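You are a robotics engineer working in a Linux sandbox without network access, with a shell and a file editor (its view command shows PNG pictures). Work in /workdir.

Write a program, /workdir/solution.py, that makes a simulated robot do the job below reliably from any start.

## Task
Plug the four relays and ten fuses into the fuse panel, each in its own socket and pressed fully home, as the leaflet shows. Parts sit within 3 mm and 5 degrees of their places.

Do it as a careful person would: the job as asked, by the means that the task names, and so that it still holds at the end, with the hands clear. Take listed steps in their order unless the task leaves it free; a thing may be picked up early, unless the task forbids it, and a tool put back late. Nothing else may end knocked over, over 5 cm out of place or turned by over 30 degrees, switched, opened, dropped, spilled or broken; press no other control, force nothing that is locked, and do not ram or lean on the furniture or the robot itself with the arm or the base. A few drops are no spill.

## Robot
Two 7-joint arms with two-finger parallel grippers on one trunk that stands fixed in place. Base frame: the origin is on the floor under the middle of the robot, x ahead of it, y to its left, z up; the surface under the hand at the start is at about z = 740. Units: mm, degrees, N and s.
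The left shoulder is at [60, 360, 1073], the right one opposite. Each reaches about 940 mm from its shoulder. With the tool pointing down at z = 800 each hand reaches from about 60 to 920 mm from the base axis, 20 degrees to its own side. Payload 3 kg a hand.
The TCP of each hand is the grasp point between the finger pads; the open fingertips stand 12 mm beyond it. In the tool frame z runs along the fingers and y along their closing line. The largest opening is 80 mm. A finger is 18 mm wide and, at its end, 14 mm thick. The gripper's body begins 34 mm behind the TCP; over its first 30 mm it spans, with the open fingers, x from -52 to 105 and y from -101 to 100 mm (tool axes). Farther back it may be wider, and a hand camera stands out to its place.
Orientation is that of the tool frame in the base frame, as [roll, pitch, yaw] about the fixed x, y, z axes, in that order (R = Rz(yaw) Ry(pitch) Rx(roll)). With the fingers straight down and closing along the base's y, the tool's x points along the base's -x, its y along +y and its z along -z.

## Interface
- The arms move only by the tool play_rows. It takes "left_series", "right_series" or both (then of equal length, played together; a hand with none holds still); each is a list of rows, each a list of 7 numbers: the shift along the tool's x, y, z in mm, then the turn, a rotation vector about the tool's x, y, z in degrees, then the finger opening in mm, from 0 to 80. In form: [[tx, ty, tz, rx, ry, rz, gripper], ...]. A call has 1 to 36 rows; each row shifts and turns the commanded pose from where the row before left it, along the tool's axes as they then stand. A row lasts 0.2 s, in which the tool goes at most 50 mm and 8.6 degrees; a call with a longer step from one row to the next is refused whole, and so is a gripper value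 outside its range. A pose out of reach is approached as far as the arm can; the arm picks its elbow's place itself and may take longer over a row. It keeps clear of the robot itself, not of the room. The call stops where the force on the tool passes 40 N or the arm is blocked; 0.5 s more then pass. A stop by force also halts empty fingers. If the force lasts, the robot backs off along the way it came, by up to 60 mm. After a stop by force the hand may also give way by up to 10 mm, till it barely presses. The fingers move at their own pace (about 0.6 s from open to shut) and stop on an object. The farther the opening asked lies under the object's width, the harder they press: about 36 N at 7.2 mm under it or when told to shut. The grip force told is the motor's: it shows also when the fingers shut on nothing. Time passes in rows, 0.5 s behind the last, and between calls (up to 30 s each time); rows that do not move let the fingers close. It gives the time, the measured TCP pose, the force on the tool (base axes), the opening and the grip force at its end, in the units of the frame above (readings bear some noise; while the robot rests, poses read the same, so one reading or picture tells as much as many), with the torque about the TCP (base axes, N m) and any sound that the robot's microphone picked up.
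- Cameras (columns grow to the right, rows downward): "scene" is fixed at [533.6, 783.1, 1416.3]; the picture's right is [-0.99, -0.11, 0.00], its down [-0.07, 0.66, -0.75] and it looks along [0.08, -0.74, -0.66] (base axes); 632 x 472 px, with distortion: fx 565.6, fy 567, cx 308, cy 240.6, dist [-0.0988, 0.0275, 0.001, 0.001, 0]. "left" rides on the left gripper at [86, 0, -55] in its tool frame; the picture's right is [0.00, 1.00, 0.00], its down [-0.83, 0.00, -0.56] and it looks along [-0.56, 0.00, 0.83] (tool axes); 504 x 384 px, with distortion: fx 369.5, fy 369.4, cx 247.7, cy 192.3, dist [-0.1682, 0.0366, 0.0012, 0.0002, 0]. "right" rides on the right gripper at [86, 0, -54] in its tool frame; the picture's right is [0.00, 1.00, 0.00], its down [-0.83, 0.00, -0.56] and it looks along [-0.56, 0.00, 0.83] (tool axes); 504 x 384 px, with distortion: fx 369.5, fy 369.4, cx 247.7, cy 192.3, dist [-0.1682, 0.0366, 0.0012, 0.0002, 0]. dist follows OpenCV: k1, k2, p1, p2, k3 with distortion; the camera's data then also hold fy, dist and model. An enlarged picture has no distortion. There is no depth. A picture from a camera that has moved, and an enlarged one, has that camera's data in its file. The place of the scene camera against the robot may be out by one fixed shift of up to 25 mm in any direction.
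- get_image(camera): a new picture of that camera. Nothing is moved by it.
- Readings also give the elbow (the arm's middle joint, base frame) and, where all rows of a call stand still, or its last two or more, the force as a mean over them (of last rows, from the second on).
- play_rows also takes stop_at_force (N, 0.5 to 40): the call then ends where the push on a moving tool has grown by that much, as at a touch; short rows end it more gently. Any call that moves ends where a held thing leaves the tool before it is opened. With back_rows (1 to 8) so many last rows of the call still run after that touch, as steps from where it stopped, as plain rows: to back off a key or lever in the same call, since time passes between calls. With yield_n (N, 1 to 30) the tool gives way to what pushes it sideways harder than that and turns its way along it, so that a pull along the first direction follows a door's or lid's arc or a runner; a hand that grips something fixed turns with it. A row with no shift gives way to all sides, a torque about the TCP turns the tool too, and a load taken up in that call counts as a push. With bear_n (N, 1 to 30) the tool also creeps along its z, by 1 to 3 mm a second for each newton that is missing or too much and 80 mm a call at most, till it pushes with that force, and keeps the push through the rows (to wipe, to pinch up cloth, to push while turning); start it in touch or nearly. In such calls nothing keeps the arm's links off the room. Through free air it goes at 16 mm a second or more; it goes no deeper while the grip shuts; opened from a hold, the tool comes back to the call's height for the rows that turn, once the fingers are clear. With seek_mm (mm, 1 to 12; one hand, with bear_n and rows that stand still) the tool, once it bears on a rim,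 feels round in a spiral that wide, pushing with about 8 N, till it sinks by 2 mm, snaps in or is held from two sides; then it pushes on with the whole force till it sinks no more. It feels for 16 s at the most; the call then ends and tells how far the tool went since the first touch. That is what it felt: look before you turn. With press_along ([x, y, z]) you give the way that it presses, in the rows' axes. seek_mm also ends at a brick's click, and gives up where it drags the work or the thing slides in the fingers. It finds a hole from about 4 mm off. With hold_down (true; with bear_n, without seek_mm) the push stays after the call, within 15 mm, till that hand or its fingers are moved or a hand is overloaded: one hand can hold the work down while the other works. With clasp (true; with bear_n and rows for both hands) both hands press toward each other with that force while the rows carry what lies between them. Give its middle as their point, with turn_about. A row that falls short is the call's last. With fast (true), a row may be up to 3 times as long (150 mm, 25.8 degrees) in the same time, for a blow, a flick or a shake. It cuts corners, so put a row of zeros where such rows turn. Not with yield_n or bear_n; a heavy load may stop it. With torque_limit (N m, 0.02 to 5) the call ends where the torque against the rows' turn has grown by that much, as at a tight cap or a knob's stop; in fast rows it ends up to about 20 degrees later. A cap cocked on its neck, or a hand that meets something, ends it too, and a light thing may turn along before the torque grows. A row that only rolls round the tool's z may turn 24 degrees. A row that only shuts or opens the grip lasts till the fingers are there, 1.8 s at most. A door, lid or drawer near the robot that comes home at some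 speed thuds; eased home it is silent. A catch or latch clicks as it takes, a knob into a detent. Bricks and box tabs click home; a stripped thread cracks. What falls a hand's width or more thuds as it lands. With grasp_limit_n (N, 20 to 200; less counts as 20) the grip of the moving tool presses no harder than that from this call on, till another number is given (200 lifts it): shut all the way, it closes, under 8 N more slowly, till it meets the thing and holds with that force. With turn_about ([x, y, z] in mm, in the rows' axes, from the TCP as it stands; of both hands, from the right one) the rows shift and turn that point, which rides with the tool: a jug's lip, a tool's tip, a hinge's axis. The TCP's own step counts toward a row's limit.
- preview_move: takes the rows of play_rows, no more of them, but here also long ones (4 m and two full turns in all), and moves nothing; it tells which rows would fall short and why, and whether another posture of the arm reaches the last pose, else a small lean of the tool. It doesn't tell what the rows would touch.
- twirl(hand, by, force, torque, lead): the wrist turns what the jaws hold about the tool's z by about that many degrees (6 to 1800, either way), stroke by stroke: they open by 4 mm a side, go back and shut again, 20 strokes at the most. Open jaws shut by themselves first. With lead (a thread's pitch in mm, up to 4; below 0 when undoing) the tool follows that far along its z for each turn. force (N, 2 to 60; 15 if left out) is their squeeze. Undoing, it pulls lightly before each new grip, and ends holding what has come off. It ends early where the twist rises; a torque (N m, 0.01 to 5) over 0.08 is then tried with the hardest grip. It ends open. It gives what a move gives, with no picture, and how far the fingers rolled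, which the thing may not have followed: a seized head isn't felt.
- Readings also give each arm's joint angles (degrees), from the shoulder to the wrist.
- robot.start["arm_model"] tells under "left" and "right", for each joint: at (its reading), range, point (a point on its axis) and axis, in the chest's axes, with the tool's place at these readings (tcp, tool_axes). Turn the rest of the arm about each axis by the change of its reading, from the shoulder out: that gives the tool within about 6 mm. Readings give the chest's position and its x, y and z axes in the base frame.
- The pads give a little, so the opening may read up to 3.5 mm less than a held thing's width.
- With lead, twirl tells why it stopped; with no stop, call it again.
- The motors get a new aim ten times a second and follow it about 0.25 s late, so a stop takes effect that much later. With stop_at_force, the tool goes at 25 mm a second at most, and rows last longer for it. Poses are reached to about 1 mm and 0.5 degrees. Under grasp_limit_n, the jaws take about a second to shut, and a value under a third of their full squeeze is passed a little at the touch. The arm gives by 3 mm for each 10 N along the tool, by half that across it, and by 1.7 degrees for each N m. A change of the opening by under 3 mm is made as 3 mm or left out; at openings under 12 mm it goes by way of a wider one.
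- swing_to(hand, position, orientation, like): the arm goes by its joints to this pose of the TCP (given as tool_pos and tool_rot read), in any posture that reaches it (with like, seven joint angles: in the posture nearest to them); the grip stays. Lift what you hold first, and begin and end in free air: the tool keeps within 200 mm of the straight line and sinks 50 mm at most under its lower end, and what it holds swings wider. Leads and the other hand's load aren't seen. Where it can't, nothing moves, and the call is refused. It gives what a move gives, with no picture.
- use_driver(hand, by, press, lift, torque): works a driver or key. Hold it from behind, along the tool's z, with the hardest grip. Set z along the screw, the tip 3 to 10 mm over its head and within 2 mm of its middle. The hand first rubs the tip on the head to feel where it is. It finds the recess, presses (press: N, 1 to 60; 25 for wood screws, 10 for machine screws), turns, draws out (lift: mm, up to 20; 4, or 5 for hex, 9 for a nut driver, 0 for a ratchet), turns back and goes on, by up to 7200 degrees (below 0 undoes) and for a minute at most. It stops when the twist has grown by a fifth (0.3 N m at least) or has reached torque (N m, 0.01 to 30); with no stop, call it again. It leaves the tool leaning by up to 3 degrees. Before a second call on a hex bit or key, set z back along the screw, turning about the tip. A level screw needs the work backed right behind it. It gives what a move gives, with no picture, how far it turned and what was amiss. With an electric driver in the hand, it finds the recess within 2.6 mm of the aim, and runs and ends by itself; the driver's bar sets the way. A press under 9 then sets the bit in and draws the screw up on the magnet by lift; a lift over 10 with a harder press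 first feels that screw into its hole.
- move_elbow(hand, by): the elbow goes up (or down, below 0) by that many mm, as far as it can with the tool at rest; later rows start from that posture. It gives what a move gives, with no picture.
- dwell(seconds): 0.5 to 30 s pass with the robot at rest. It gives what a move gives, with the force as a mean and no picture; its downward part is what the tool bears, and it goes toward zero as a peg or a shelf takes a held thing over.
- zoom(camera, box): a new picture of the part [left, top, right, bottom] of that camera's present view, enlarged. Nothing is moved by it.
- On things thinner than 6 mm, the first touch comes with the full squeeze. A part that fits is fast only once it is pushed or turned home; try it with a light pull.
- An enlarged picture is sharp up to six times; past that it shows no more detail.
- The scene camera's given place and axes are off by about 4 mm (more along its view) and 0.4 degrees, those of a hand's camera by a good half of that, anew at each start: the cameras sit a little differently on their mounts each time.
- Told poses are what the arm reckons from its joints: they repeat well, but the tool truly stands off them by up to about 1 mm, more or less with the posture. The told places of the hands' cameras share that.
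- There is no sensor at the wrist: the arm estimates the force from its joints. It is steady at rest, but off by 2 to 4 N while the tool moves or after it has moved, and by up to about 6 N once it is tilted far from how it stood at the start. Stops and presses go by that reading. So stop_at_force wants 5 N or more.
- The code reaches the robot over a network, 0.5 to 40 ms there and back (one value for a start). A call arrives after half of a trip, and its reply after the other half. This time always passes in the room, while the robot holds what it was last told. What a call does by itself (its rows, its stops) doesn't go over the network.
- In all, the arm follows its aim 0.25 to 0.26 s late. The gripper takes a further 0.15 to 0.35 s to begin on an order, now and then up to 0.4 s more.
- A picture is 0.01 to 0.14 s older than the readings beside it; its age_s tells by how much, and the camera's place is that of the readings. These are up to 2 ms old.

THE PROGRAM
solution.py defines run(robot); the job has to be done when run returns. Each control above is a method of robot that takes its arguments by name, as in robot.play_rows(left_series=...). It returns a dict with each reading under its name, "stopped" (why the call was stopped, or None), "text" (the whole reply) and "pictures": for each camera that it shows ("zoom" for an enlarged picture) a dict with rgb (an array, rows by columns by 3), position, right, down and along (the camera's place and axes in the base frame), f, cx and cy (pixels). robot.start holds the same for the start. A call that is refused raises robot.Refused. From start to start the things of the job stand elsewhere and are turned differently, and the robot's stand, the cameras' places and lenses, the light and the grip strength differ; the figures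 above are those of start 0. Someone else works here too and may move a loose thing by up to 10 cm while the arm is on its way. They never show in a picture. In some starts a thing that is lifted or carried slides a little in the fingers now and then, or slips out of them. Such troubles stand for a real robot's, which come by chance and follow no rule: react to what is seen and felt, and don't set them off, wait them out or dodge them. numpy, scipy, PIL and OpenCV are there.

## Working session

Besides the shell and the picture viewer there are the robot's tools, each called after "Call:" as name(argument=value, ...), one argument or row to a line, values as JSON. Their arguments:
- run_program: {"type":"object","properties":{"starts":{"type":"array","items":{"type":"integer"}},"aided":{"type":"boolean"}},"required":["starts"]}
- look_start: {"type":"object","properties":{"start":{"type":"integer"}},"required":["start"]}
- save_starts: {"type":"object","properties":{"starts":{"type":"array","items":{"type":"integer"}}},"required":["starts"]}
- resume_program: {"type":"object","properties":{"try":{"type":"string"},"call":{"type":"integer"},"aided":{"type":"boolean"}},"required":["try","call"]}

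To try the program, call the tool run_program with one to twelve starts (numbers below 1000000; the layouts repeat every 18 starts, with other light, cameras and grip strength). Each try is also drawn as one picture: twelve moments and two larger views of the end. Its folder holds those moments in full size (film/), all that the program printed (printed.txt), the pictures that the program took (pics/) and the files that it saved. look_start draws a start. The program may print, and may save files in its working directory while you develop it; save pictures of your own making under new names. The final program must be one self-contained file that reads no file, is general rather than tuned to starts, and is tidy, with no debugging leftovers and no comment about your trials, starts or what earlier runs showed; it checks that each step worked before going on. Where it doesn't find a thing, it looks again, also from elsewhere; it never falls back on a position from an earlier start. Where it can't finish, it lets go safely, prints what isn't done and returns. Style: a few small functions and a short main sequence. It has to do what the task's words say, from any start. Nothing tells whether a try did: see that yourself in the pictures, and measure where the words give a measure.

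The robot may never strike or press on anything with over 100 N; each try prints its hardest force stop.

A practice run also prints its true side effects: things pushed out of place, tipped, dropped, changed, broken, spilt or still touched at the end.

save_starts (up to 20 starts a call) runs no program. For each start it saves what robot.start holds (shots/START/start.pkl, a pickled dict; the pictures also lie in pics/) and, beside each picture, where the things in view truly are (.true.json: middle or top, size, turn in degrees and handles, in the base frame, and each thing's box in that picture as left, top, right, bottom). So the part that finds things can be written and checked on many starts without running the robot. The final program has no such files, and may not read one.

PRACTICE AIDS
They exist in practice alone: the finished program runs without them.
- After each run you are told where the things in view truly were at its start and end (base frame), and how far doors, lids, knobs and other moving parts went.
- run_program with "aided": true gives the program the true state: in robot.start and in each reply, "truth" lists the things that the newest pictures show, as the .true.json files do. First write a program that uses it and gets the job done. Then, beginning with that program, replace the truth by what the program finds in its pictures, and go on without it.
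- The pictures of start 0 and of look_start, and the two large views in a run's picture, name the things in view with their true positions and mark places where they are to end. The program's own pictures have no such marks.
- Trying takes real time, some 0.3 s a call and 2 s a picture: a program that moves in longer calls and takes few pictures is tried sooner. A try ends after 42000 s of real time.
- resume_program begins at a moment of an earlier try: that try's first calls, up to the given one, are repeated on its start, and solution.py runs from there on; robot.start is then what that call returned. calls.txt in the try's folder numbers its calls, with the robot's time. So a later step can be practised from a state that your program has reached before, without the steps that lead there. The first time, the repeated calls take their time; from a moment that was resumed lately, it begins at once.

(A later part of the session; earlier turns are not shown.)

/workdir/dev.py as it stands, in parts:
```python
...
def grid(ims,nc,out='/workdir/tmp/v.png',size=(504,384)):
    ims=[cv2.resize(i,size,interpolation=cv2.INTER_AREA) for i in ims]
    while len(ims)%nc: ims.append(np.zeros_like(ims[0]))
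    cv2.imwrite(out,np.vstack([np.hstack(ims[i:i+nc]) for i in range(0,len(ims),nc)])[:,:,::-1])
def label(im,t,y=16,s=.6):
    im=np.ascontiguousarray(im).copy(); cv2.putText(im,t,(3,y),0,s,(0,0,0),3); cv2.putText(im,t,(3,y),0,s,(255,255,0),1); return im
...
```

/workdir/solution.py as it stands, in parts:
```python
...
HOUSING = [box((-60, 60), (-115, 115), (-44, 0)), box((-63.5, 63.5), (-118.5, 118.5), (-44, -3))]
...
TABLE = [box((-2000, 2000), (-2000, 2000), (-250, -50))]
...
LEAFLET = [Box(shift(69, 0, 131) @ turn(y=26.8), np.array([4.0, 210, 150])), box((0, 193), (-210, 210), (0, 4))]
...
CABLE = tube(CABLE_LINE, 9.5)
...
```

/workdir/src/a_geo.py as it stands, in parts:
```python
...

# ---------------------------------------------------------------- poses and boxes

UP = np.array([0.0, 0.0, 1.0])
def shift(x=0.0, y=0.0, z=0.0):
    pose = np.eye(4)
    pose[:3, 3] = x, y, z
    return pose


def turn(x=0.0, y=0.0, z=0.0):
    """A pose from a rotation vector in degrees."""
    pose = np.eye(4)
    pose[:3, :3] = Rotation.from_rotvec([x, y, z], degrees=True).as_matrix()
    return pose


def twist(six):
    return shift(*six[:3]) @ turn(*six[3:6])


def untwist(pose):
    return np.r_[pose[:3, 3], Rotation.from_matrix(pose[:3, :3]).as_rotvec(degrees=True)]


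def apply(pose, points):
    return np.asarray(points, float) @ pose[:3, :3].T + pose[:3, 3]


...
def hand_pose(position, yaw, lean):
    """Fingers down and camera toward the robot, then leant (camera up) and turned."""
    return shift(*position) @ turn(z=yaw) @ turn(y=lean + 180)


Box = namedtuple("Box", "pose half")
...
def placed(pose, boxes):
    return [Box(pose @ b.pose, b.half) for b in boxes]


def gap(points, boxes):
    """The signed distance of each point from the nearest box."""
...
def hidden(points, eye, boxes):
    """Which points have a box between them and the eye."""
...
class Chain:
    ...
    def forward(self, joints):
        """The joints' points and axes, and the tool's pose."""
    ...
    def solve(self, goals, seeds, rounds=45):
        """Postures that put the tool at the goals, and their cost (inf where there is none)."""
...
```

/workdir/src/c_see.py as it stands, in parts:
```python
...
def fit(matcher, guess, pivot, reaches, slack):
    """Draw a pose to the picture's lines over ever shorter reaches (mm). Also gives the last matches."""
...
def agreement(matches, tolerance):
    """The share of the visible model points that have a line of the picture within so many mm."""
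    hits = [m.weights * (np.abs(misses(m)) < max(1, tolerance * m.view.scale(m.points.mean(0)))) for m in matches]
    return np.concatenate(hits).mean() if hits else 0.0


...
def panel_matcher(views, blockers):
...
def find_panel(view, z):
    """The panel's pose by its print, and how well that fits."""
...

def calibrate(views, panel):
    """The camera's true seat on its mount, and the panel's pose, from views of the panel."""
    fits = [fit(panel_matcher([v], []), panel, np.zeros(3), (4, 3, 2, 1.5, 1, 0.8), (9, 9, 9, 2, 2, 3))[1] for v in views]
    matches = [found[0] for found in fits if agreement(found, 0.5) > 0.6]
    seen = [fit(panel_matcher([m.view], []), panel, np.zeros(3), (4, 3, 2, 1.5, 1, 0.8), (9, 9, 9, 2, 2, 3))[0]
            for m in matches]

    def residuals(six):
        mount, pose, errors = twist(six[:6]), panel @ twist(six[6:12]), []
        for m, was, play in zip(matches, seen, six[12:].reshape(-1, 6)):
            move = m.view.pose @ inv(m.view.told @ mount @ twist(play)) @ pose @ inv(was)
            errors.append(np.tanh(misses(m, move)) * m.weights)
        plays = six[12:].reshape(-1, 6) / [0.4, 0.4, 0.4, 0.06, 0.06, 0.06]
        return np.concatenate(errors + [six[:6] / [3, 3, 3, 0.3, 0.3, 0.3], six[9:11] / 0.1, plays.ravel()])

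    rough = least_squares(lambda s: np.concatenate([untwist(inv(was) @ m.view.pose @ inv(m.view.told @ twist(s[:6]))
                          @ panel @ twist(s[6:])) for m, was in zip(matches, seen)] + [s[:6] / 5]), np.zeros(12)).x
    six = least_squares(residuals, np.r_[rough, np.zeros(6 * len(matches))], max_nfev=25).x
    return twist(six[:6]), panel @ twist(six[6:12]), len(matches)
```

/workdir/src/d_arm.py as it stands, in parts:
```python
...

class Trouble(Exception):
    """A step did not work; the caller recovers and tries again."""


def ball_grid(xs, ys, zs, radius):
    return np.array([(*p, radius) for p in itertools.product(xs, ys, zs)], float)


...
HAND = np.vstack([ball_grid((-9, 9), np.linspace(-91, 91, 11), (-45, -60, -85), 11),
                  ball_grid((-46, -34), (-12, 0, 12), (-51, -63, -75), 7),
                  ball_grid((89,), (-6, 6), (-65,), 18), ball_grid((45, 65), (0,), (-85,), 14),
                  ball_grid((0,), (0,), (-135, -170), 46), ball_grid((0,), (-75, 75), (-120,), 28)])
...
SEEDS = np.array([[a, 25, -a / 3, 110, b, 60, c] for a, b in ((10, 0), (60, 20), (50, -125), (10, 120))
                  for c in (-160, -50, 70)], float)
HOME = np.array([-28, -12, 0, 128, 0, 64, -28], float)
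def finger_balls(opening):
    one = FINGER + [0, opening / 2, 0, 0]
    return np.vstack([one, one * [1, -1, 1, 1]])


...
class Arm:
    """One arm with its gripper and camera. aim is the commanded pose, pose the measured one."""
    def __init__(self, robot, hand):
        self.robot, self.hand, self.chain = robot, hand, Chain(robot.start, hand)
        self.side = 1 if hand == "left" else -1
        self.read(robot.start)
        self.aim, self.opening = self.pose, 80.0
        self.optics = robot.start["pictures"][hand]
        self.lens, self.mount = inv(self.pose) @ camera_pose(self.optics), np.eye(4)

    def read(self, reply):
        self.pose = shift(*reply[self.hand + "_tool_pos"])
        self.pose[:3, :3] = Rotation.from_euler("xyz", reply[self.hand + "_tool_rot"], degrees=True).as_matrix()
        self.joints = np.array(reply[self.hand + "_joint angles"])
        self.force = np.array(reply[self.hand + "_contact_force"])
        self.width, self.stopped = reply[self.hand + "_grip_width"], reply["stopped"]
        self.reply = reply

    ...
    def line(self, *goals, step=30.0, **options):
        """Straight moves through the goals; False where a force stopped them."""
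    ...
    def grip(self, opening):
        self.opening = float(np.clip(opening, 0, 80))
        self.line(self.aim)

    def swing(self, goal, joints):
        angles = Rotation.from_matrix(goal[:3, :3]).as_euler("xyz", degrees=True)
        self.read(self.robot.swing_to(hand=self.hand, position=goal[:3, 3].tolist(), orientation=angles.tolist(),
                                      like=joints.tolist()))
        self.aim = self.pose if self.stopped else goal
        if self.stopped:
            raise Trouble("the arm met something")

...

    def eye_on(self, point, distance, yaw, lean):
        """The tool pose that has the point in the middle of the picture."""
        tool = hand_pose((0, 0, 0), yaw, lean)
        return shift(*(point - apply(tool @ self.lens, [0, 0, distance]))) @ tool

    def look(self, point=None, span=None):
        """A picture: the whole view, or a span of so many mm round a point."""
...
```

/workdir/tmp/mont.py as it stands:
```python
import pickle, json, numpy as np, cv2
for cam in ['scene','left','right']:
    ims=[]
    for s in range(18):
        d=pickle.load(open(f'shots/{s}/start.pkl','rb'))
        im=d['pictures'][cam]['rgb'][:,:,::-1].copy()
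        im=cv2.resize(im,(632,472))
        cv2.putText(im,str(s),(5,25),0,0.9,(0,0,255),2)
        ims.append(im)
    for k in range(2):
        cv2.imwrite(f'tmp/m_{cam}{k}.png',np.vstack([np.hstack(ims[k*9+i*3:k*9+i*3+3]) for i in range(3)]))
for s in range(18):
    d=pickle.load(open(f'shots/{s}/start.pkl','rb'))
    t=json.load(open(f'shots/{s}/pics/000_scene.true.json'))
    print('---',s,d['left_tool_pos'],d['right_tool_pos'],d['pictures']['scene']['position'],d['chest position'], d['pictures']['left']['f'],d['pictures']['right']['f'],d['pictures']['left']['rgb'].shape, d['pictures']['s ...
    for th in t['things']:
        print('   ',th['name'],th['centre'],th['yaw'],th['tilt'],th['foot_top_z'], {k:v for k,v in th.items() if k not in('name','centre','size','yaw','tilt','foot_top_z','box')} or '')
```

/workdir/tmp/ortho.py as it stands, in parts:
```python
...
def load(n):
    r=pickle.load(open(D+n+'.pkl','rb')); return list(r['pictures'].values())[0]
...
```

View /workdir/start0/pics/000_scene.png

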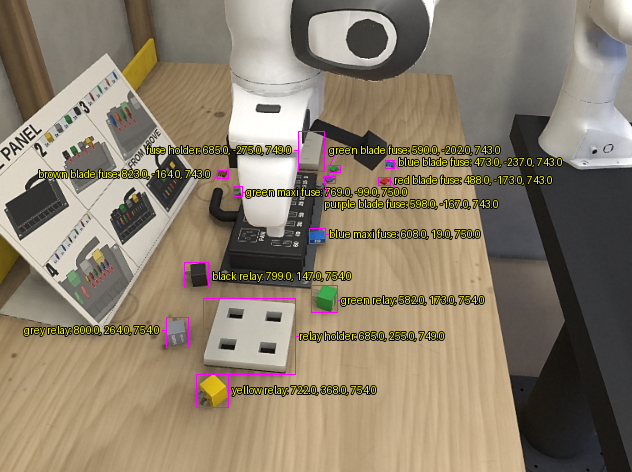

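```bash
cd /workdir && ls runs/008_start10 runs/008_start10/pics | head -60; cat shots/10/pics/*scene*.true.json | head -80; cat mont.py
```

```text
runs/008_start10:
calls.txt
data.pkl
film
film.png
pics
printed.txt
solution.py

runs/008_start10/pics:
000_left.json
000_left.png
000_right.json
000_right.png
000_scene.json
000_scene.png
003_zoom.json
003_zoom.png
006_zoom.json
006_zoom.png
008_zoom.json
008_zoom.png
011_zoom.json
011_zoom.png
013_zoom.json
013_zoom.png
015_zoom.json
015_zoom.png
018_zoom.json
018_zoom.png
020_zoom.json
020_zoom.png
023_zoom.json
023_zoom.png
025_zoom.json
025_zoom.png
028_zoom.json
028_zoom.png
030_zoom.json
030_zoom.png
033_zoom.json
033_zoom.png
035_zoom.json
035_zoom.png
038_zoom.json
038_zoom.png
040_zoom.json
040_zoom.png
042_zoom.json
042_zoom.png
046_zoom.json
046_zoom.png
049_zoom.json
049_zoom.png
051_zoom.json
051_zoom.png
054_zoom.json
054_zoom.png
056_zoom.json
056_zoom.png
{"time_s": 0.0, "things": [{"name": "black relay", "centre": [602.0, 49.0, 760.0], "size": [28.0, 28.0, 36.0], "yaw": 179.0, "tilt": 90, "foot_top_z": [746.0, 774.0], "box": [305, 300, 328, 325]}, {"name": "green relay", "centre": [819.0, 100.0, 754.0], "size": [28.0, 28.0, 36.0], "yaw": 95.0, "tilt": 90, "foot_top_z": [740.0, 768.0], "box": [183, 285, 206, 309]}, {"name": "grey relay", "centre": [803.0, 167.0, 754.0], "size": [28.0, 28.0, 36.0], "yaw": 18.0, "tilt": 90, "foot_top_z": [740.0, 768.0], "box": [165, 309, 191, 334]}, {"name": "yellow relay", "centre": [741.0, 363.0, 754.0], "size": [28.0, 28.0, 36.0], "yaw": 45.0, "tilt": 90, "foot_top_z": [740.0, 768.0], "box": [107, 391, 138, 424]}, {"name": "blue maxi fuse", "centre": [841.0, -252.0, 744.0], "size": [9.0, 29.0, 34.0], "yaw": -134.0, "tilt": 90, "foot_top_z": [740.0, 749.0], "box": [271, 221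, 288, 230]}, {"name": "orange maxi fuse", "centre": [703.0, -475.0, 744.0], "size": [9.0, 29.0, 34.0], "yaw": 176.0, "tilt": 90, "foot_top_z": [740.0, 749.0], "box": [362, 197, 378, 206]}, {"name": "green maxi fuse", "centre": [770.0, -46.0, 750.0], "size": [9.0, 29.0, 34.0], "yaw": -3.0, "tilt": 90, "foot_top_z": [746.0, 755.0]}, {"name": "red maxi fuse", "centre": [477.0, -201.0, 744.0], "size": [9.0, 29.0, 34.0], "yaw": -69.0, "tilt": 90, "foot_top_z": [740.0, 749.0], "box": [420, 267, 436, 278]}, {"name": "yellow blade fuse", "centre": [490.0, -126.0, 743.0], "size": [6.0, 19.0, 19.0], "yaw": -15.0, "tilt": 90, "foot_top_z": [740.0, 745.0], "box": [404, 285, 417, 293]}, {"name": "red blade fuse", "centre": [571.0, -343.0, 743.0], "size": [6.0, 19.0, 19.0], "yaw": 42.0, "tilt": 90, "foot_top_z": [740.0, 745.0], "box": [399, 230, 410, 236]}, {"name": "green blade fuse", "centre": [510.0, -70.0, 743.0], "size": [6.0, 19.0, 19.0], "yaw": 112.0, "tilt": 90, "foot_top_z": [740.0, 745.0], "box": [386, 296, 396, 304]}, {"name": "brown blade fuse", "centre": [548.0, -142.0, 743.0], "size": [6.0, 19.0, 19.0], "yaw": 103.0, "tilt": 90, "foot_top_z": [740.0, 745.0], "box": [379, 273, 389, 280]}, {"name": "blue blade fuse", "centre": [595.0, -39.0, 752.0], "size": [6.0, 19.0, 19.0], "yaw": 76.0, "tilt": 158, "foot_top_z": [740.0, 765.0], "box": [335, 287, 346, 300]}, {"name": "purple blade fuse", "centre": [818.0, -392.0, 743.0], "size": [6.0, 19.0, 19.0], "yaw": -119.0, "tilt": 90, "foot_top_z": [740.0, 745.0]}, {"name": "fuse holder", "centre": [685.0, -275.0, 749.0], "size": [160.0, 120.0, 18.0], "yaw": -90.0, "tilt": 0, "foot_top_z": [740.0, 758.0], "box": [306, 212, 383, 258]}, {"name": "relay holder", "centre": [685.0, 255.0, 749.0], "size": [120.0, 120.0, 18.0], "yaw": -90.0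, "tilt": 0, "foot_top_z": [740.0, 758.0], "box": [144, 337, 260, 422]}]}import sys,cv2,numpy as np
# usage: mont.py out ncols [WxH] files...
out=sys.argv[1]; nc=int(sys.argv[2]); fs=sys.argv[3:]; W,H=504,384
if 'x' in fs[0] and fs[0].replace('x','').isdigit(): W,H=map(int,fs[0].split('x')); fs=fs[1:]
ims=[]
for f in fs:
    im=cv2.imread(f); s=min(W/im.shape[1],H/im.shape[0]); im=cv2.resize(im,None,fx=s,fy=s,interpolation=cv2.INTER_AREA)
    c=np.zeros((H,W,3),np.uint8); c[:im.shape[0],:im.shape[1]]=im[:H,:W]
    cv2.putText(c,f.split('/')[-1][:-4],(3,14),0,0.5,(0,0,255),1); ims.append(c)
while len(ims)%nc: ims.append(np.zeros((H,W,3),np.uint8))
cv2.imwrite(out,np.vstack([np.hstack(ims[i:i+nc]) for i in range(0,len(ims),nc)]))
```

```bash
cd /workdir && cat > tmp/t1.py <<'E'
import sys; sys.path.insert(0,'/workdir')
from dev import *
d=pickle.load(open('runs/008_start10/data.pkl','rb'))
ims=[]
for n,t,vs in d['close']:
    for v in vs: ims.append(label(v['rgb'],n)); print(n,v['rgb'].shape,v['f'])
grid(ims,4,size=(440,335))
grid([v['rgb'] for v in d['survey']],3,'/workdir/tmp/v2.png',size=(600,457))
E
python3 tmp/t1.py
```

```text
black relay (383, 504, 3) 1152.9
black relay (383, 504, 3) 1153.8
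green relay (383, 504, 3) 1156.7
grey relay (383, 504, 3) 1153.8
grey relay (383, 504, 3) 1153.8
yellow relay (383, 504, 3) 1162.7
yellow relay (383, 504, 3) 1163.6
green maxi fuse (383, 504, 3) 1173.7
green maxi fuse (383, 504, 3) 1173.7
red blade fuse (383, 504, 3) 1173.7
red blade fuse (383, 504, 3) 1171.9
green blade fuse (383, 504, 3) 1171.9
green blade fuse (383, 504, 3) 1173.7
brown blade fuse (383, 504, 3) 1171.9
brown blade fuse (383, 504, 3) 1171.9
blue blade fuse (383, 504, 3) 1171.9
blue blade fuse (383, 504, 3) 1163.7
purple blade fuse (383, 504, 3) 1163.7
purple blade fuse (383, 504, 3) 1163.7
```

View /workdir/tmp/v.png

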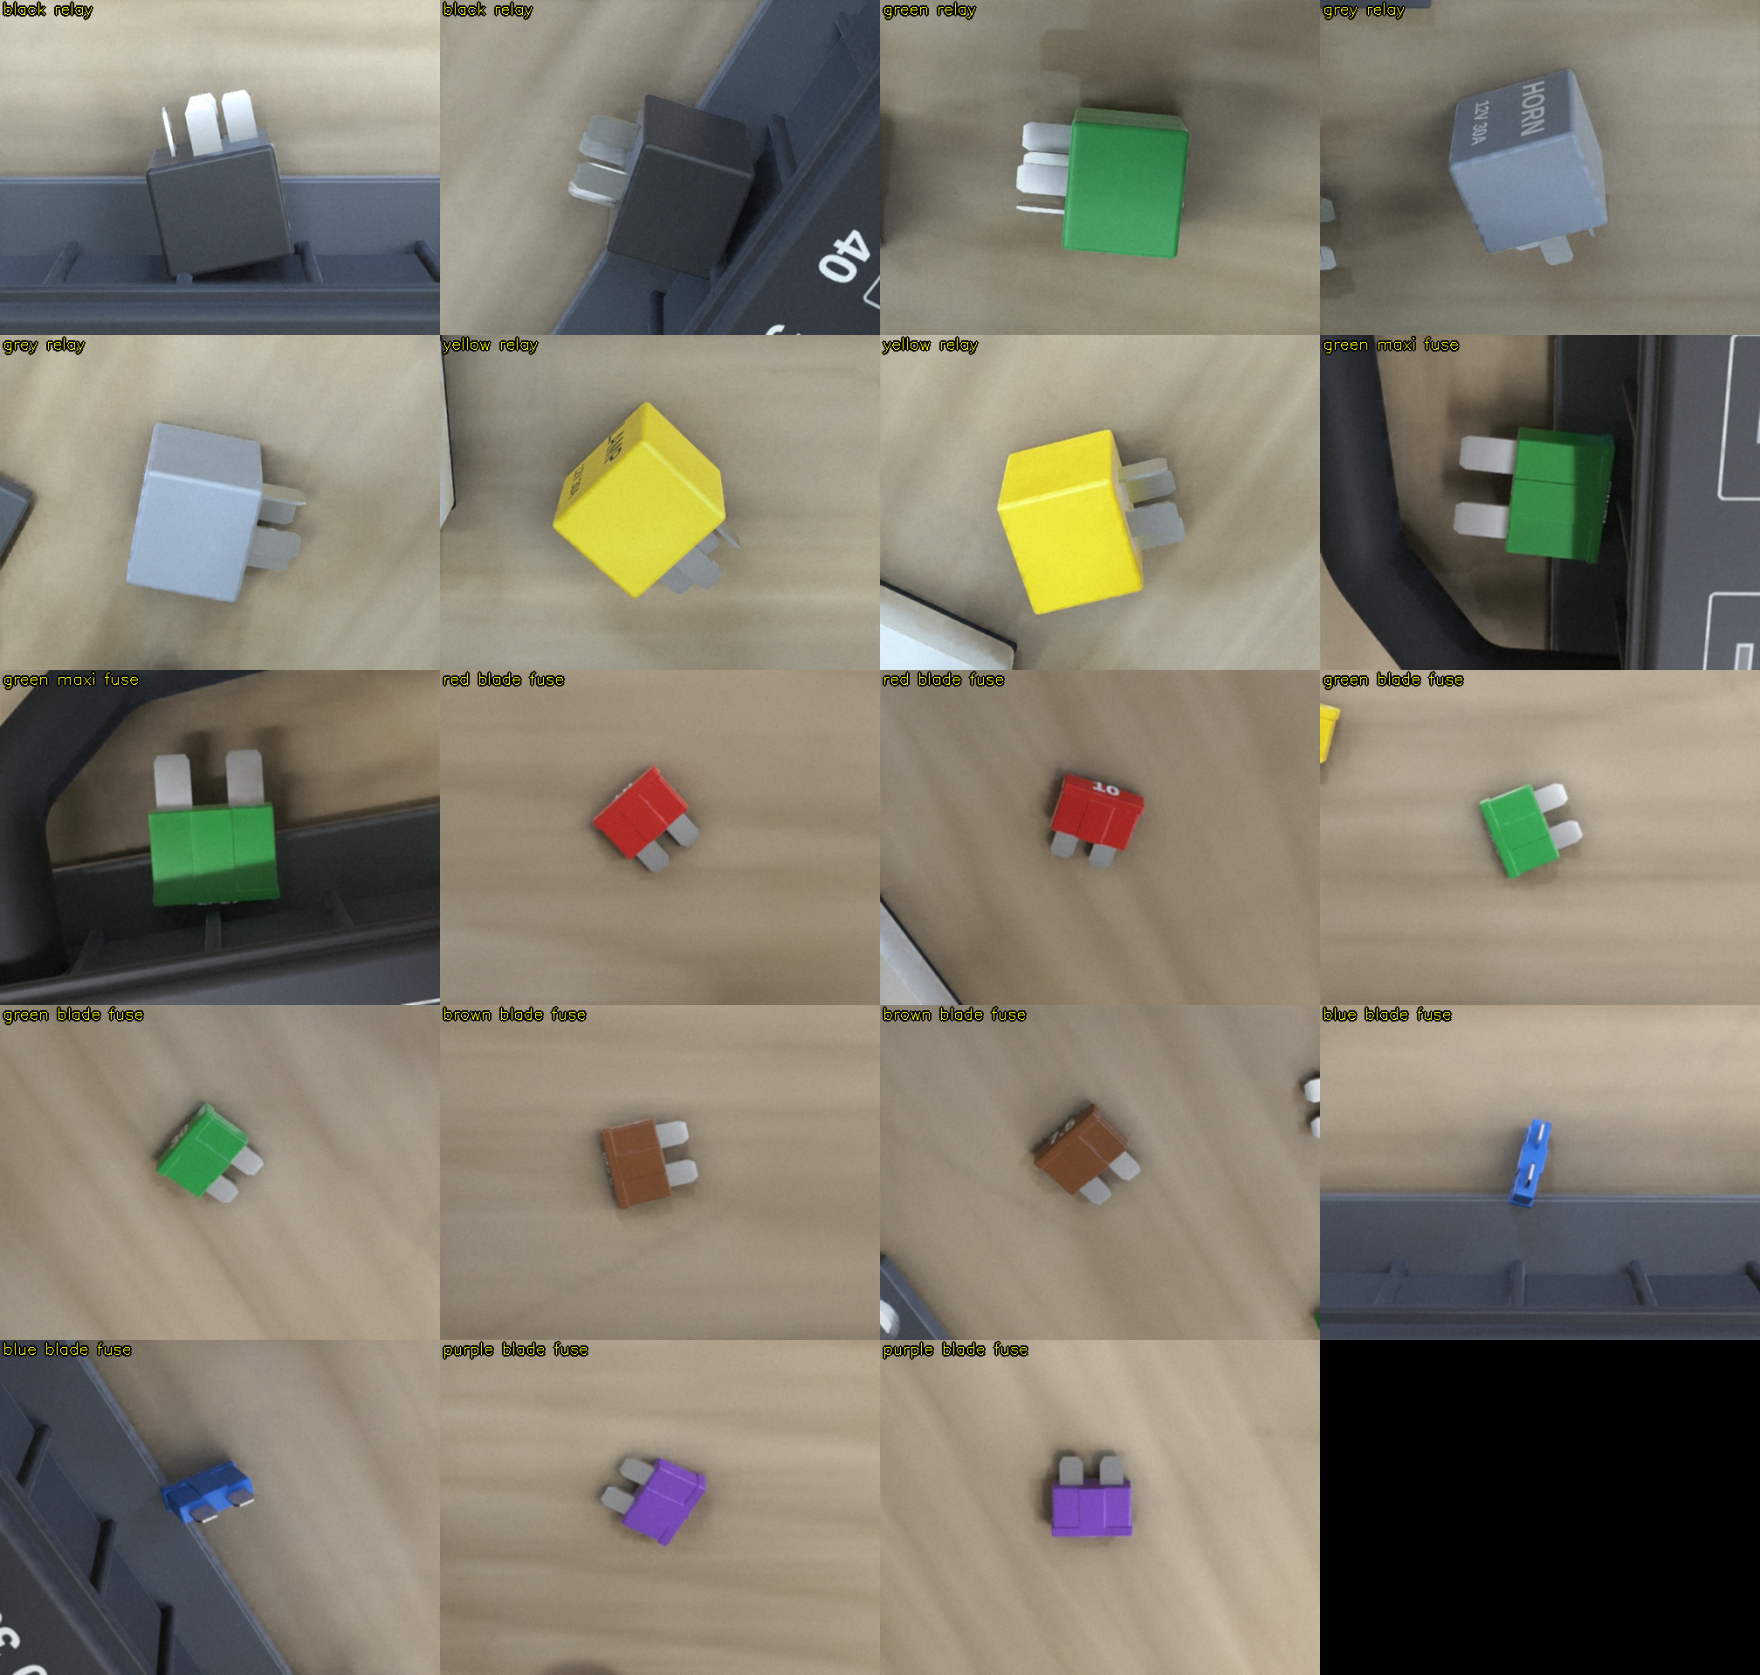

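View /workdir/tmp/v2.png

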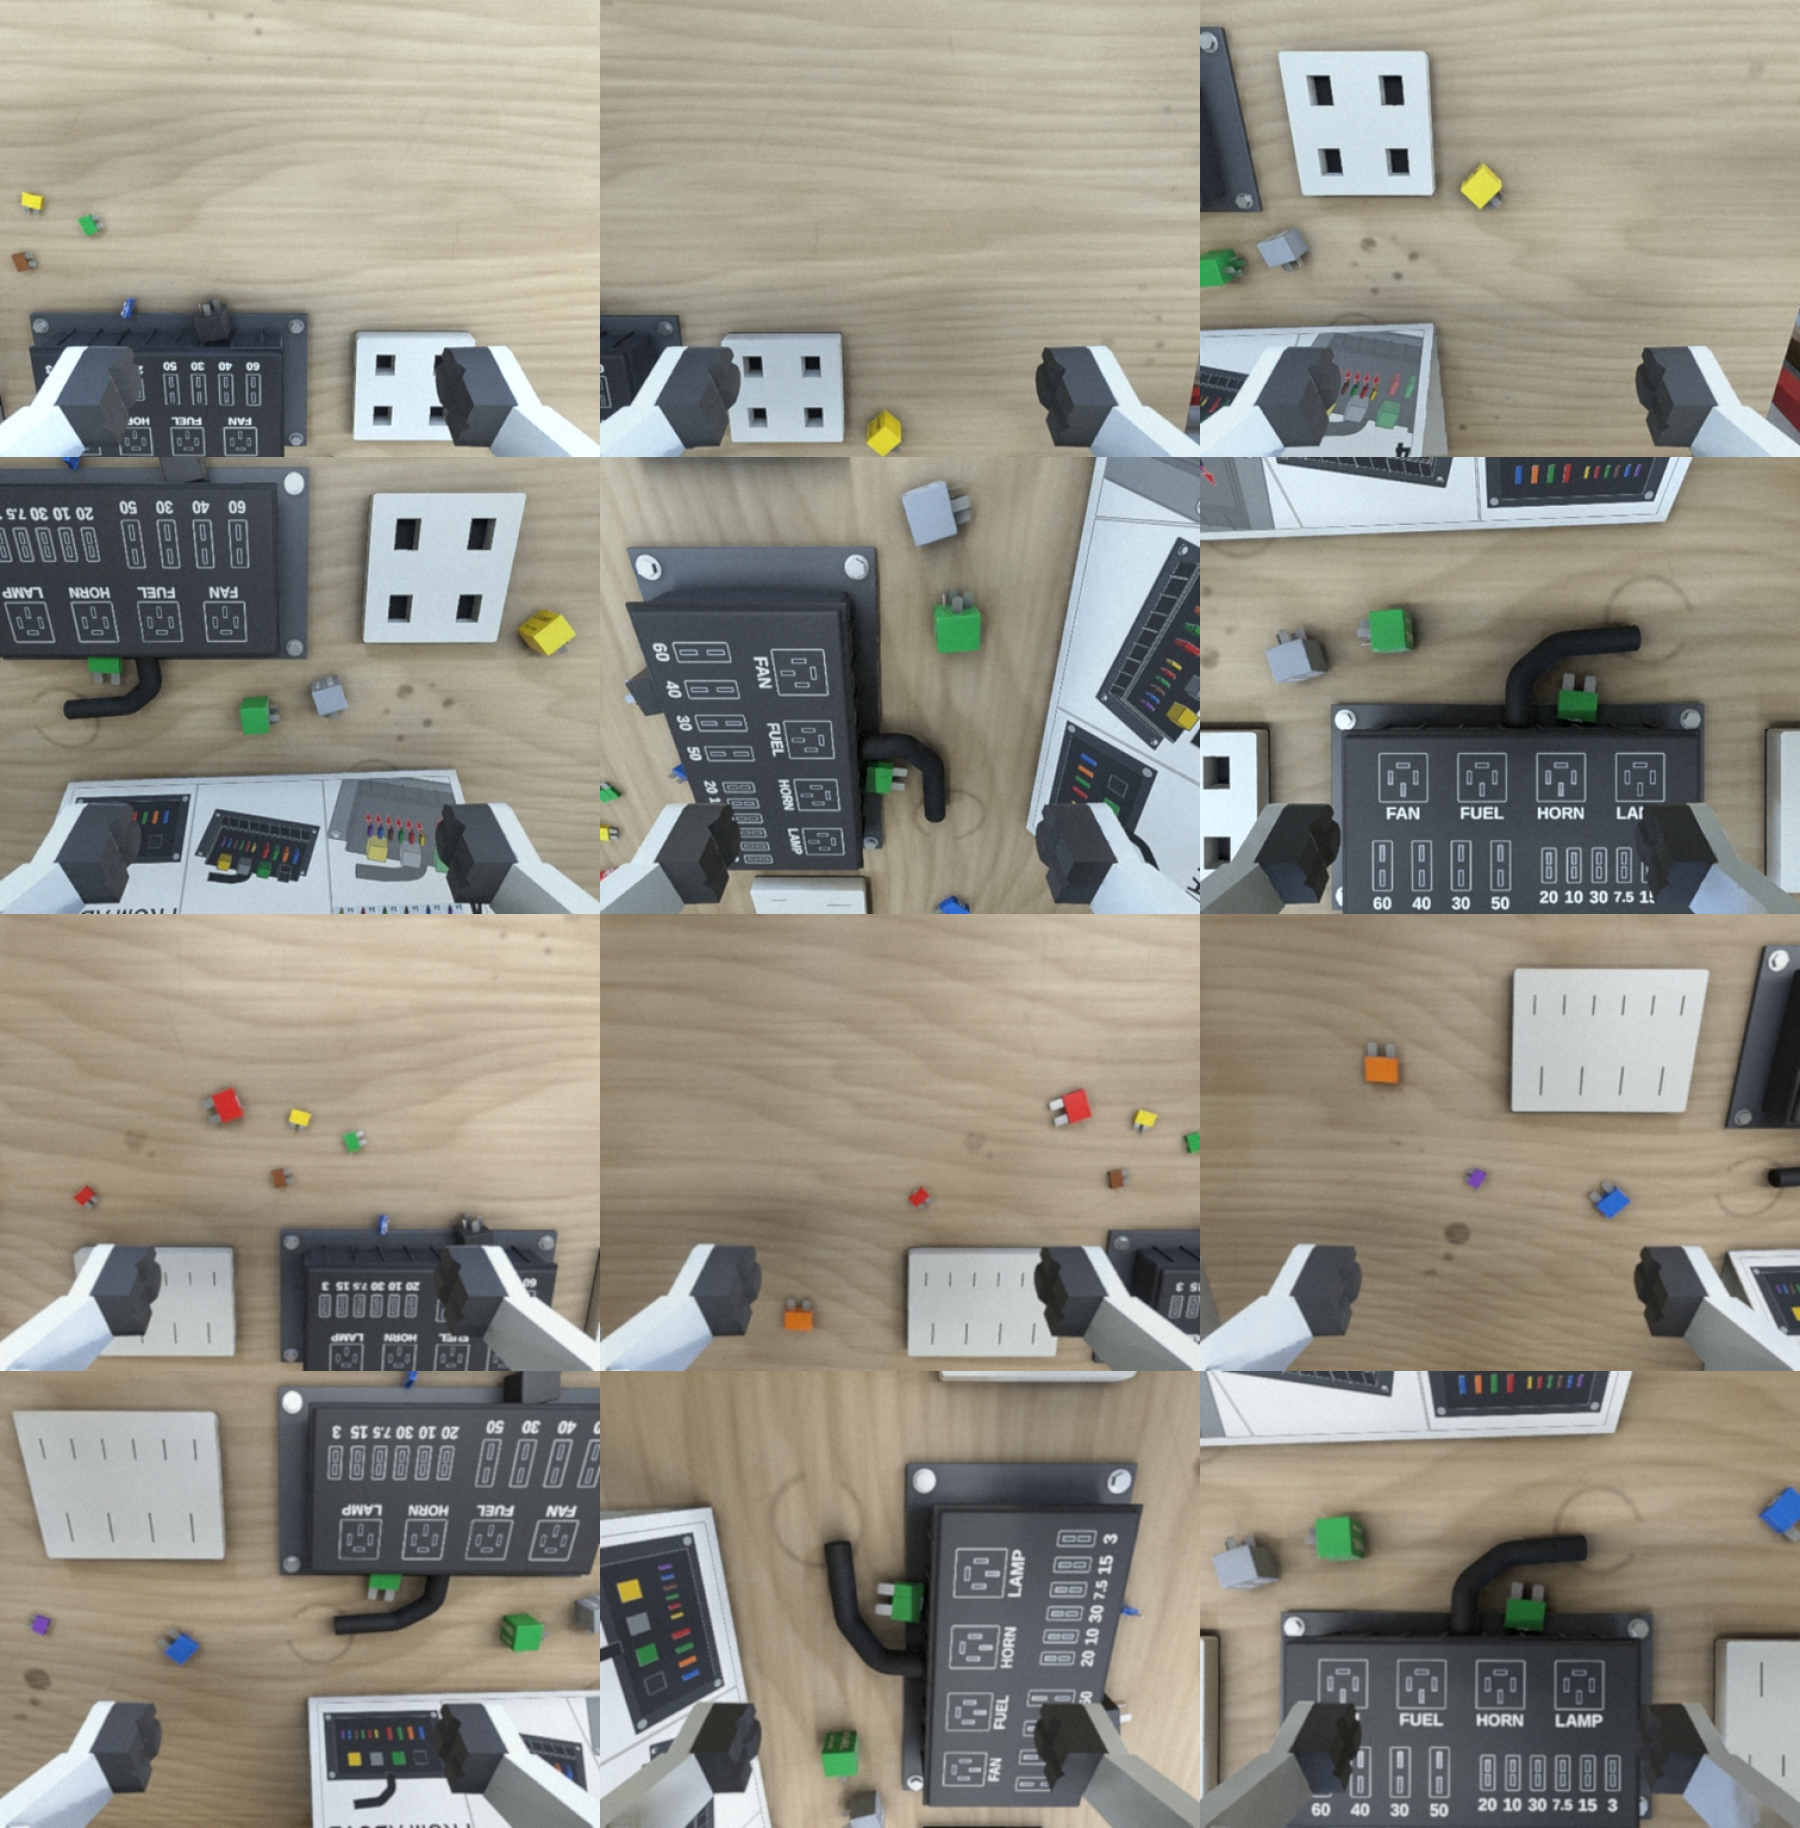

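```bash
cd /workdir && cat runs/008_start10/printed.txt | head -40; tail -3 runs/008_start10/calls.txt; python3 - <<'E'
import pickle,numpy as np
for s in range(18):
    d=pickle.load(open(f'shots/{s}/start.pkl','rb'))
    p=d['pictures']['scene']; print(s,np.round(p['position']),np.round(p['along'],2),d['left_tool_pos'],d['right_tool_pos'],np.round(d['chest position']))
E
```

```text
  swing 3.6 0.24842781729851993 [ 0.13  0.05  0.91  0.12 -0.   -0.1 ]
panel [685.21  -1.96 793.31   0.06   0.27  -0.  ] 0.9672683 0.4914400577545166
  swing 5.4 0.862224447830104 [-0.86  0.18 -0.06 -0.06  0.3  -0.2 ]
  swing 7.5 0.6954647927648026 [0.22 0.63 0.24 0.15 0.   0.3 ]
  swing 10.8 0.20368452820562943 [ 0.01  0.51  0.37 -0.1   0.1   0.  ]
cal [ 1.59 -0.08  0.68 -0.12 -0.08  0.06] [686.23  -0.94 792.8    0.03   0.14  -0.04] 3 0.24520564079284668
  swing 13.2 2.5656432080447864 [-0.07  0.32  0.01  0.2  -0.2   0.  ]
  swing 15.3 7.151904591251317 [-0.2  -0.48 -0.24 -0.1   0.2   0.  ]
  swing 18.3 0.9680110741870677 [ 0.59  0.13  0.27  0.   -0.    0.  ]
  swing 20.4 1.4191908752388662 [-0.53  1.24 -0.09 -0.12  0.2   0.1 ]
  swing 23.9 0.8058656254617744 [-0.49 -0.15 -0.5   0.2   0.1  -0.  ]
  swing 26.0 0.6503606987122219 [ 0.42 -0.21 -0.4   0.04  0.    0.08]
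  swing 30.2 1.093511003484636 [ 0.5   0.12 -0.24 -0.04  0.1   0.09]
  swing 32.2 0.6754144547301806 [-0.28 -0.37  0.4  -0.2  -0.1  -0.  ]
unreachable [819.18  71.54 894.07]
  swing 35.5 1.3455692144302986 [ 0.3   0.17 -0.06  0.04  0.   -0.09]
  swing 39.8 0.30289925404567064 [ 0.01 -0.08 -0.16 -0.1   0.   -0.1 ]
  swing 42.0 1.2598968655785558 [-0.14  0.12 -0.19 -0.13  0.1   0.2 ]
  swing 43.9 0.3808591177728358 [ 0.41  0.82 -0.11  0.22 -0.   -0.1 ]
  swing 46.0 0.9151032602539035 [ 0.14 -0.04  0.15  0.26  0.    0.3 ]
  swing 51.0 1.2627545559588018 [ 0.17 -1.83 -0.39 -0.23 -0.    0.2 ]
  swing 53.8 1.5096994806964408 [-0.08 -0.17 -0.44 -0.08 -0.1  -0.1 ]
  swing 57.1 1.4810304085124306 [ 0.07  0.13 -0.3  -0.2  -0.1  -0.1 ]
cal [-1.19 -1.25 -2.59  0.11 -0.   -0.04] [684.43  -1.66 785.53   0.     0.07  -0.19] 3 0.19326090812683105
  swing 59.4 5.348794892884447 [ 0.29  0.04  0.2   0.   -0.    0.  ]
  swing 60.9 8.980204841663655 [-0.1  -0.56  0.15  0.   -0.1   0.  ]
  swing 63.2 1.6497649260110654 [-0.17  0.22  0.2  -0.   -0.1   0.  ]
  swing 64.6 0.8280911044934607 [ 0.1   0.76  0.13  0.12 -0.   -0.1 ]
  swing 67.3 1.896172762377024 [ 0.07  0.08 -0.47 -0.   -0.1  -0.  ]
  swing 69.5 0.5852792388050325 [-0.36 -0.31  0.09  0.2   0.2  -0.  ]
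  swing 71.7 0.4492617323892958 [-0.25  0.22  0.26  0.2   0.1  -0.  ]
  swing 73.9 1.2437813341715724 [ 0.3   0.29  0.13 -0.04  0.1   0.09]
  swing 77.6 0.39791936712888887 [ 0.22 -0.48 -0.46 -0.06  0.1   0.37]
  swing 79.6 3.6558107848392654 [ 0.11 -0.24  0.67  0.13 -0.   -0.2 ]
  swing 82.1 1.5294528234647569 [ 0.41  0.12 -0.16  0.04 -0.1  -0.09]
  swing 84.0 2.027089559280327 [ 0.19 -0.55 -0.33 -0.19  0.   -0.1 ]
  swing 85.7 0.21384825476778246 [-0.06 -0.08  0.4  -0.18 -0.    0.18]
  swing 87.6 0.2296193024958768 [-0.15 -0.49 -0.18 -0.2  -0.   -0.  ]
  swing 89.7 0.153620914934109 [-0.19  0.12  0.45  0.    0.1   0.  ]
  swing 91.6 0.6334157077830476 [ 0.05 -0.37 -0.25 -0.07 -0.2  -0.2 ]
77 95.3 s swing_to
78 95.3 s zoom
79 97.8 s swing_to
0 [ 534.  783. 1416.] [ 0.08 -0.74 -0.66] [622.4, 296.6, 1045.7] [633.3, -242.0, 998.1] [  -0.   -0. 1073.]
1 [ 204.  786. 1054.] [ 0.52 -0.83 -0.22] [493.7, 181.6, 993.9] [504.2, -251.2, 1021.5] [  -0.   -0. 1073.]
2 [ 203.  -86. 1824.] [ 0.37 -0.   -0.93] [482.6, 48.5, 1000.0] [456.3, -314.1, 1079.8] [  -0.    0. 1073.]
3 [ 343. -130. 1728.] [ 0.38  0.07 -0.92] [598.1, 184.7, 1042.3] [585.2, -362.5, 1036.6] [   0.    0. 1073.]
4 [ 392.  796. 1148.] [ 0.28 -0.91 -0.3 ] [539.2, 264.7, 1055.9] [608.1, -226.2, 1057.6] [   0.    0. 1073.]
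5 [ 279.  725. 1402.] [ 0.37 -0.7  -0.61] [577.4, 187.1, 1046.3] [468.4, -239.3, 1065.4] [  -0.   -0. 1073.]
6 [ 259.  679. 1172.] [ 0.35 -0.86 -0.38] [573.8, 141.4, 1096.0] [525.8, -339.2, 1095.8] [  -0.    0. 1073.]
7 [  25. -569. 1375.] [ 0.64  0.52 -0.56] [470.8, 227.2, 996.8] [623.3, -301.1, 1084.8] [  -0.   -0. 1073.]
8 [ 105.  910. 1166.] [ 0.52 -0.79 -0.33] [502.7, 279.8, 1071.6] [653.4, -138.8, 1074.6] [   0.   -0. 1073.]
9 [  -6.  700. 1345.] [ 0.61 -0.6  -0.52] [565.6, 332.5, 1055.7] [498.1, -134.7, 1035.0] [   0.   -0. 1073.]
10 [ 276.  722. 1271.] [ 0.39 -0.8  -0.46] [516.2, 209.2, 1065.4] [610.8, -262.1, 1102.6] [  -0.    0. 1073.]
11 [ 367. -108. 1790.] [ 0.33  0.04 -0.94] [580.3, 192.1, 1058.5] [562.9, -193.5, 1029.8] [   0.   -0. 1073.]
12 [ 238.  -13. 1800.] [ 0.26 -0.01 -0.97] [473.7, 286.8, 998.6] [621.3, -157.5, 1001.5] [   0.   -0. 1073.]
13 [ 127.  605. 1072.] [ 0.62 -0.74 -0.24] [511.7, 160.8, 1036.3] [518.6, -296.0, 1056.5] [  -0.   -0. 1073.]
14 [ -77.  718. 1306.] [ 0.76 -0.48 -0.44] [529.0, 393.9, 1026.7] [653.5, -188.9, 1005.8] [   0.    0. 1073.]
15 [ 329.   69. 1790.] [ 0.3   0.03 -0.95] [514.1, 266.3, 1074.2] [537.4, -155.4, 1007.9] [  -0.   -0. 1073.]
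16 [  21. -615. 1357.] [ 0.56  0.62 -0.55] [613.6, 256.3, 1043.7] [484.6, -284.1, 1064.4] [  -0.    0. 1073.]
17 [ 356.  676. 1400.] [ 0.33 -0.69 -0.64] [559.0, 179.5, 1052.1] [618.8, -245.1, 1076.1] [   0.   -0. 1073.]
```

```bash
cd /workdir && python3 - <<'E'
import re
s=open('src/c_see.py').read()
i=s.index('def calibrate(')
s=s[:i]+'''def fit_panel(view, guess, blockers):
    """The panel's pose as this view shows it, and how well the print fits."""
    pose, matches = fit(panel_matcher([view], blockers), guess, np.zeros(3), (4, 3, 2, 1.5, 1, 0.8), (9, 9, 9, 2, 2, 3))
    return pose, agreement(matches, 0.5)


def calibrate(views, panel):
    """The camera's true seat on its mount and the panel's pose, from views of a panel of known height."""
    fits = [(view, *fit_panel(view, panel, [])) for view in views]
    seen = [(view.told, inv(view.pose) @ pose) for view, pose, quality in fits if quality > 0.6]
    if len(seen) < 2:
        raise Trouble("the panel's print is not clear")

    def residuals(guess):
        mount, pose = twist(guess[:6]), panel @ twist(guess[6:])
        errors = [untwist(inv(pose) @ told @ mount @ local) / [0.5, 0.5, 0.5, 0.2, 0.2, 0.1] for told, local in seen]
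        return np.concatenate(errors + [guess / [3, 3, 4, 0.25, 0.25, 0.25, 20, 20, 0.2, 0.05, 0.05, 5]])

    best = least_squares(residuals, np.zeros(12)).x
    return twist(best[:6]), panel @ twist(best[6:])
'''
open('src/c_see.py','w').write(s)

s=open('src/d_arm.py').read()
s=s.replace('''class Trouble(Exception):
    """A step did not work; the caller recovers and tries again."""


''','')
i=s.index('    def swing(self')
j=s.index('    def eye_on(')
s=s[:i]+'''    def touch(self, goal, force=5.0):
        """Feel toward the goal; True where something was met."""
        return not self.line(goal, step=3.0, stop_at_force=force)

    def room(self, joints, boxes):
        """For each posture, the least distance of the arm's links and the gripper's body from the boxes."""
        points, _, tools = self.chain.forward(joints)
        links = np.stack([points[:, 3] + t * (points[:, 4] - points[:, 3]) for t in (0, 0.35, 0.7, 1)]
                         + [points[:, 6] - 110 * tools[:, :3, 2]], 1)
        arm = (gap(links, boxes) - [85, 70, 75, 90, 62]).min(1)
        return np.minimum(arm, room(tools, HAND, boxes))

    def postures(self, goals, boxes):
        """The easiest posture for each goal that keeps the arm off the boxes, and its cost."""
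        seeds = np.vstack([SEEDS, self.joints])
        joints, cost = self.chain.solve(np.repeat(goals, len(seeds), 0), np.tile(seeds, (len(goals), 1)))
        fine = np.isfinite(cost)
        if fine.any():
            cost[fine] += np.where(self.room(joints[fine], boxes) > 2, 0, np.inf)
        cost = (cost + np.abs(joints - self.joints).max(1) / 300).reshape(len(goals), -1)
        best = cost.argmin(1)
        return joints.reshape(len(goals), -1, 7)[np.arange(len(goals)), best], cost.min(1)

    def clear(self, start, end, boxes):
        """Whether the joints can go straight from one posture to the other."""
        joints = np.linspace(start, end, 8 + int(np.abs(end - start).max() / 3))
        tips = np.vstack([finger_balls(self.opening)[::3], [0, 0, 15, 22 * self.holding]])
        free = np.minimum(self.room(joints, boxes), room(self.chain.forward(joints)[2], tips, boxes))
        return free.min() > min(25, 0.8 * free[0], 0.8 * free[-1])

    def route(self, joints, boxes):
        """The postures by way of which the arm gets to this one, rising where it has to."""
        ends = np.array([self.joints, joints])
        ways = [[]]
        for rise in (50, 120, 220):
            raised, cost = self.chain.solve(shift(-rise / 2, 0, rise) @ self.chain.forward(ends)[2], ends)
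            raised = list(raised[np.isfinite(cost)])
            ways += [[one] for one in raised] + [raised]
        for way in ways + [[HOME], raised[:1] + [HOME] + raised[1:]]:
            path = [self.joints, *way, joints]
            if all(self.clear(a, b, boxes) for a, b in zip(path, path[1:])):
                return path[1:]
        raise Trouble("no free way for the arm")

    def swing(self, joints, goal=None):
        """One move by the joints, in halves where the tool would stray far from a straight line."""
        tools = self.chain.forward(np.linspace(self.joints, joints, 9))[2]
        stray = tools[:, :3, 3] - np.linspace(tools[0, :3, 3], tools[-1, :3, 3], 9)
        if norm(stray, axis=1).max() > 140 or tools[:, 2, 3].min() < tools[[0, -1], 2, 3].min() - 30:
            self.swing((self.joints + joints) / 2)
            return self.swing(joints, goal)
        goal = tools[-1] if goal is None else goal
        angles = Rotation.from_matrix(goal[:3, :3]).as_euler("xyz", degrees=True)
        self.read(self.robot.swing_to(hand=self.hand, position=goal[:3, 3].tolist(), orientation=angles.tolist(),
                                      like=joints.tolist()))
        self.aim = self.pose if self.stopped else goal
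        if self.stopped:
            raise Trouble("the arm was stopped on its way")

    def travel(self, joints, boxes, goal=None):
        *way, last = self.route(joints, boxes)
        for posture in way:
            self.swing(posture)
        self.swing(last, goal)

    def go(self, goals, boxes, dislike=0.0):
        """Travel to the easiest of the goals and give its number."""
        joints, cost = self.postures(np.array(goals), boxes)
        best = np.argmin(cost + dislike)
        if not np.isfinite(cost[best]):
            raise Trouble("out of reach")
        self.travel(joints[best], boxes, goals[best])
        return best

    def view_from_above(self, point, distance, boxes, yaws=(0, -45, 45, -90, 90, -135, 135, 180)):
        """Take the camera to where it looks down on the point past the boxes."""
        choices = list(itertools.product(yaws, (30, 18, 6, -6)))
        goals = np.array([self.eye_on(point, distance, yaw, lean) for yaw, lean in choices])
        around = point + [(x, y, 0) for x in (-14, 0, 14) for y in (-14, 0, 14)]
        covered = np.array([hidden(around, (goal @ self.lens)[:3, 3], boxes).mean() for goal in goals])
        dislike = 6 * covered + (30 - np.array(choices)[:, 1]) / 30
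        dislike[room(goals, finger_balls(self.opening), boxes) < 15] = np.inf
        self.go(goals, boxes, dislike)

'''+s[j:]
s=s.replace("self.aim, self.opening = self.pose, 80.0","self.aim, self.opening, self.holding = self.pose, 80.0, False")
s=s.replace("        if not np.isfinite(cost[best]):","        if not np.isfinite((cost + dislike)[best]):")
open('src/d_arm.py','w').write(s)

s=open('src/a_geo.py').read()
s=s.replace('''# ---------------------------------------------------------------- poses and boxes
''','''
class Trouble(Exception):
    """A step did not work; the caller recovers and tries again."""


# ---------------------------------------------------------------- poses and boxes
''')
open('src/a_geo.py','w').write(s)
E
cat > src/x_collect.py <<'E'

import pickle, time
def run(robot):
    np.set_printoptions(precision=2,suppress=True,linewidth=200)
    truth={t['name']:t for t in robot.start['truth']} if 'truth' in robot.start else {}
    arms=[Arm(robot,'left'),Arm(robot,'right')]
    data={'survey':[],'close':[],'cal':[],'fingers':[]}
    z=robot.zoom; last={}
    def zoom(**k):
        r=z(**k); last.clear()
        for t in r.get('truth',[]): truth[t['name']]=t; last[t['name']]=t
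        return r
    robot.zoom=zoom
    def keep(v):
        d=dict(v.__dict__); d.pop('tone'); d['fingers']=[tuple(b) for b in d['fingers']]; d['truth']=dict(last); return d
    arms[1].swing(HOME)
    a=arms[0]
    a.go([a.eye_on(np.array([660,60,790.]),350,0,12)],[])
    v=a.look(); panel,sc=find_panel(v,790); print('panel',untwist(panel),sc)
    data['first']=keep(v)
    panel=shift(*panel[:3,3])@turn(z=untwist(panel)[5])
    boxes=placed(panel,HOUSING+TABLE+CABLE)+placed(panel@shift(170,0,-50),[Box(LEAFLET[0].pose,np.array([4.,400,150]))])
    for a in arms:
        a.go([hand_pose(apply(panel,[-30,a.side*30,12+14]),0,0)],boxes)
        a.grip(20)
        t=a.touch(shift(z=-28)@a.aim); print('touch',t,a.pose[:3,3],a.force)
        panel[2,3]=a.pose[2,3]-12
        a.opening=80.
        a.line(shift(z=50)@a.pose)
        views=[]
        for yaw,lean in ((0,25),(-60,10),(50,0)):
            p=apply(panel,[0,a.side*30,0])
            a.go([a.eye_on(p,230,yaw*a.side*f,lean-l) for f in (1,.6) for l in (0,15)],boxes,np.arange(4)*.3); views.append(a.look(p,170))
        a.mount,panel=calibrate(views,panel); print('cal',untwist(a.mount),untwist(panel))
        data['cal'].append(([keep(v) for v in views],a.mount,panel))
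        data['panel']=panel
        for x,y,yaw,lean in ((-170,130,0,22),(-170,370,0,22),(100,370,0,15),(110,130,0,12),(90,20,-180,34)):
            p=apply(panel,[x,a.side*y,-50])
            try:
                a.go([a.eye_on(p,380 if yaw==0 else 300,yaw*a.side,lean-l) for l in (0,10,20)],boxes,np.arange(3)*.3)
                v=a.look(); data['survey'].append(keep(v))
                if (x,y)==(-170,370):
                    data['fingers'].append((a.hand,a.width,a.mount,[keep(a.look(apply(a.pose,[0,s*45,0]),45)) for s in (-1,1)]))
            except (Trouble,robot.Refused) as e: print('survey',x,y,e)
        for name,t in list(truth.items()):
            if 'holder' in name or name=='leaflet': continue
            p=np.array(t['centre']); loc=apply(inv(panel),p)
            if np.sign(loc[1]+.01)!=a.side: continue
            vs=[]
            try:
                a.view_from_above(p,210,boxes); vs.append(keep(a.look(p,90)))
                t=truth[name]; p=np.array(t['centre'])
                goals=np.array([hand_pose(p+[0,0,75],t['yaw']+k,l) for k in (0,180) for l in (0,-20,20)])
                cov=np.array([hidden(p[None],(g@a.lens)[:3,3],boxes)[0] for g in goals])
                a.go(goals,boxes,np.array([0,1,1,0,1,1])+5*cov); vs.append(keep(a.look(p,75)))
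            except (Trouble,robot.Refused) as e: print(name,loc,e)
            data['close'].append((name,truth[name],vs))
        a.travel(HOME,boxes)
    data['truth']=truth
    pickle.dump(data,open('data.pkl','wb'))
E
cat src/[a-w]_*.py src/x_collect.py > solution.py; python3 -c "import solution"
```

```text
(no output)
```

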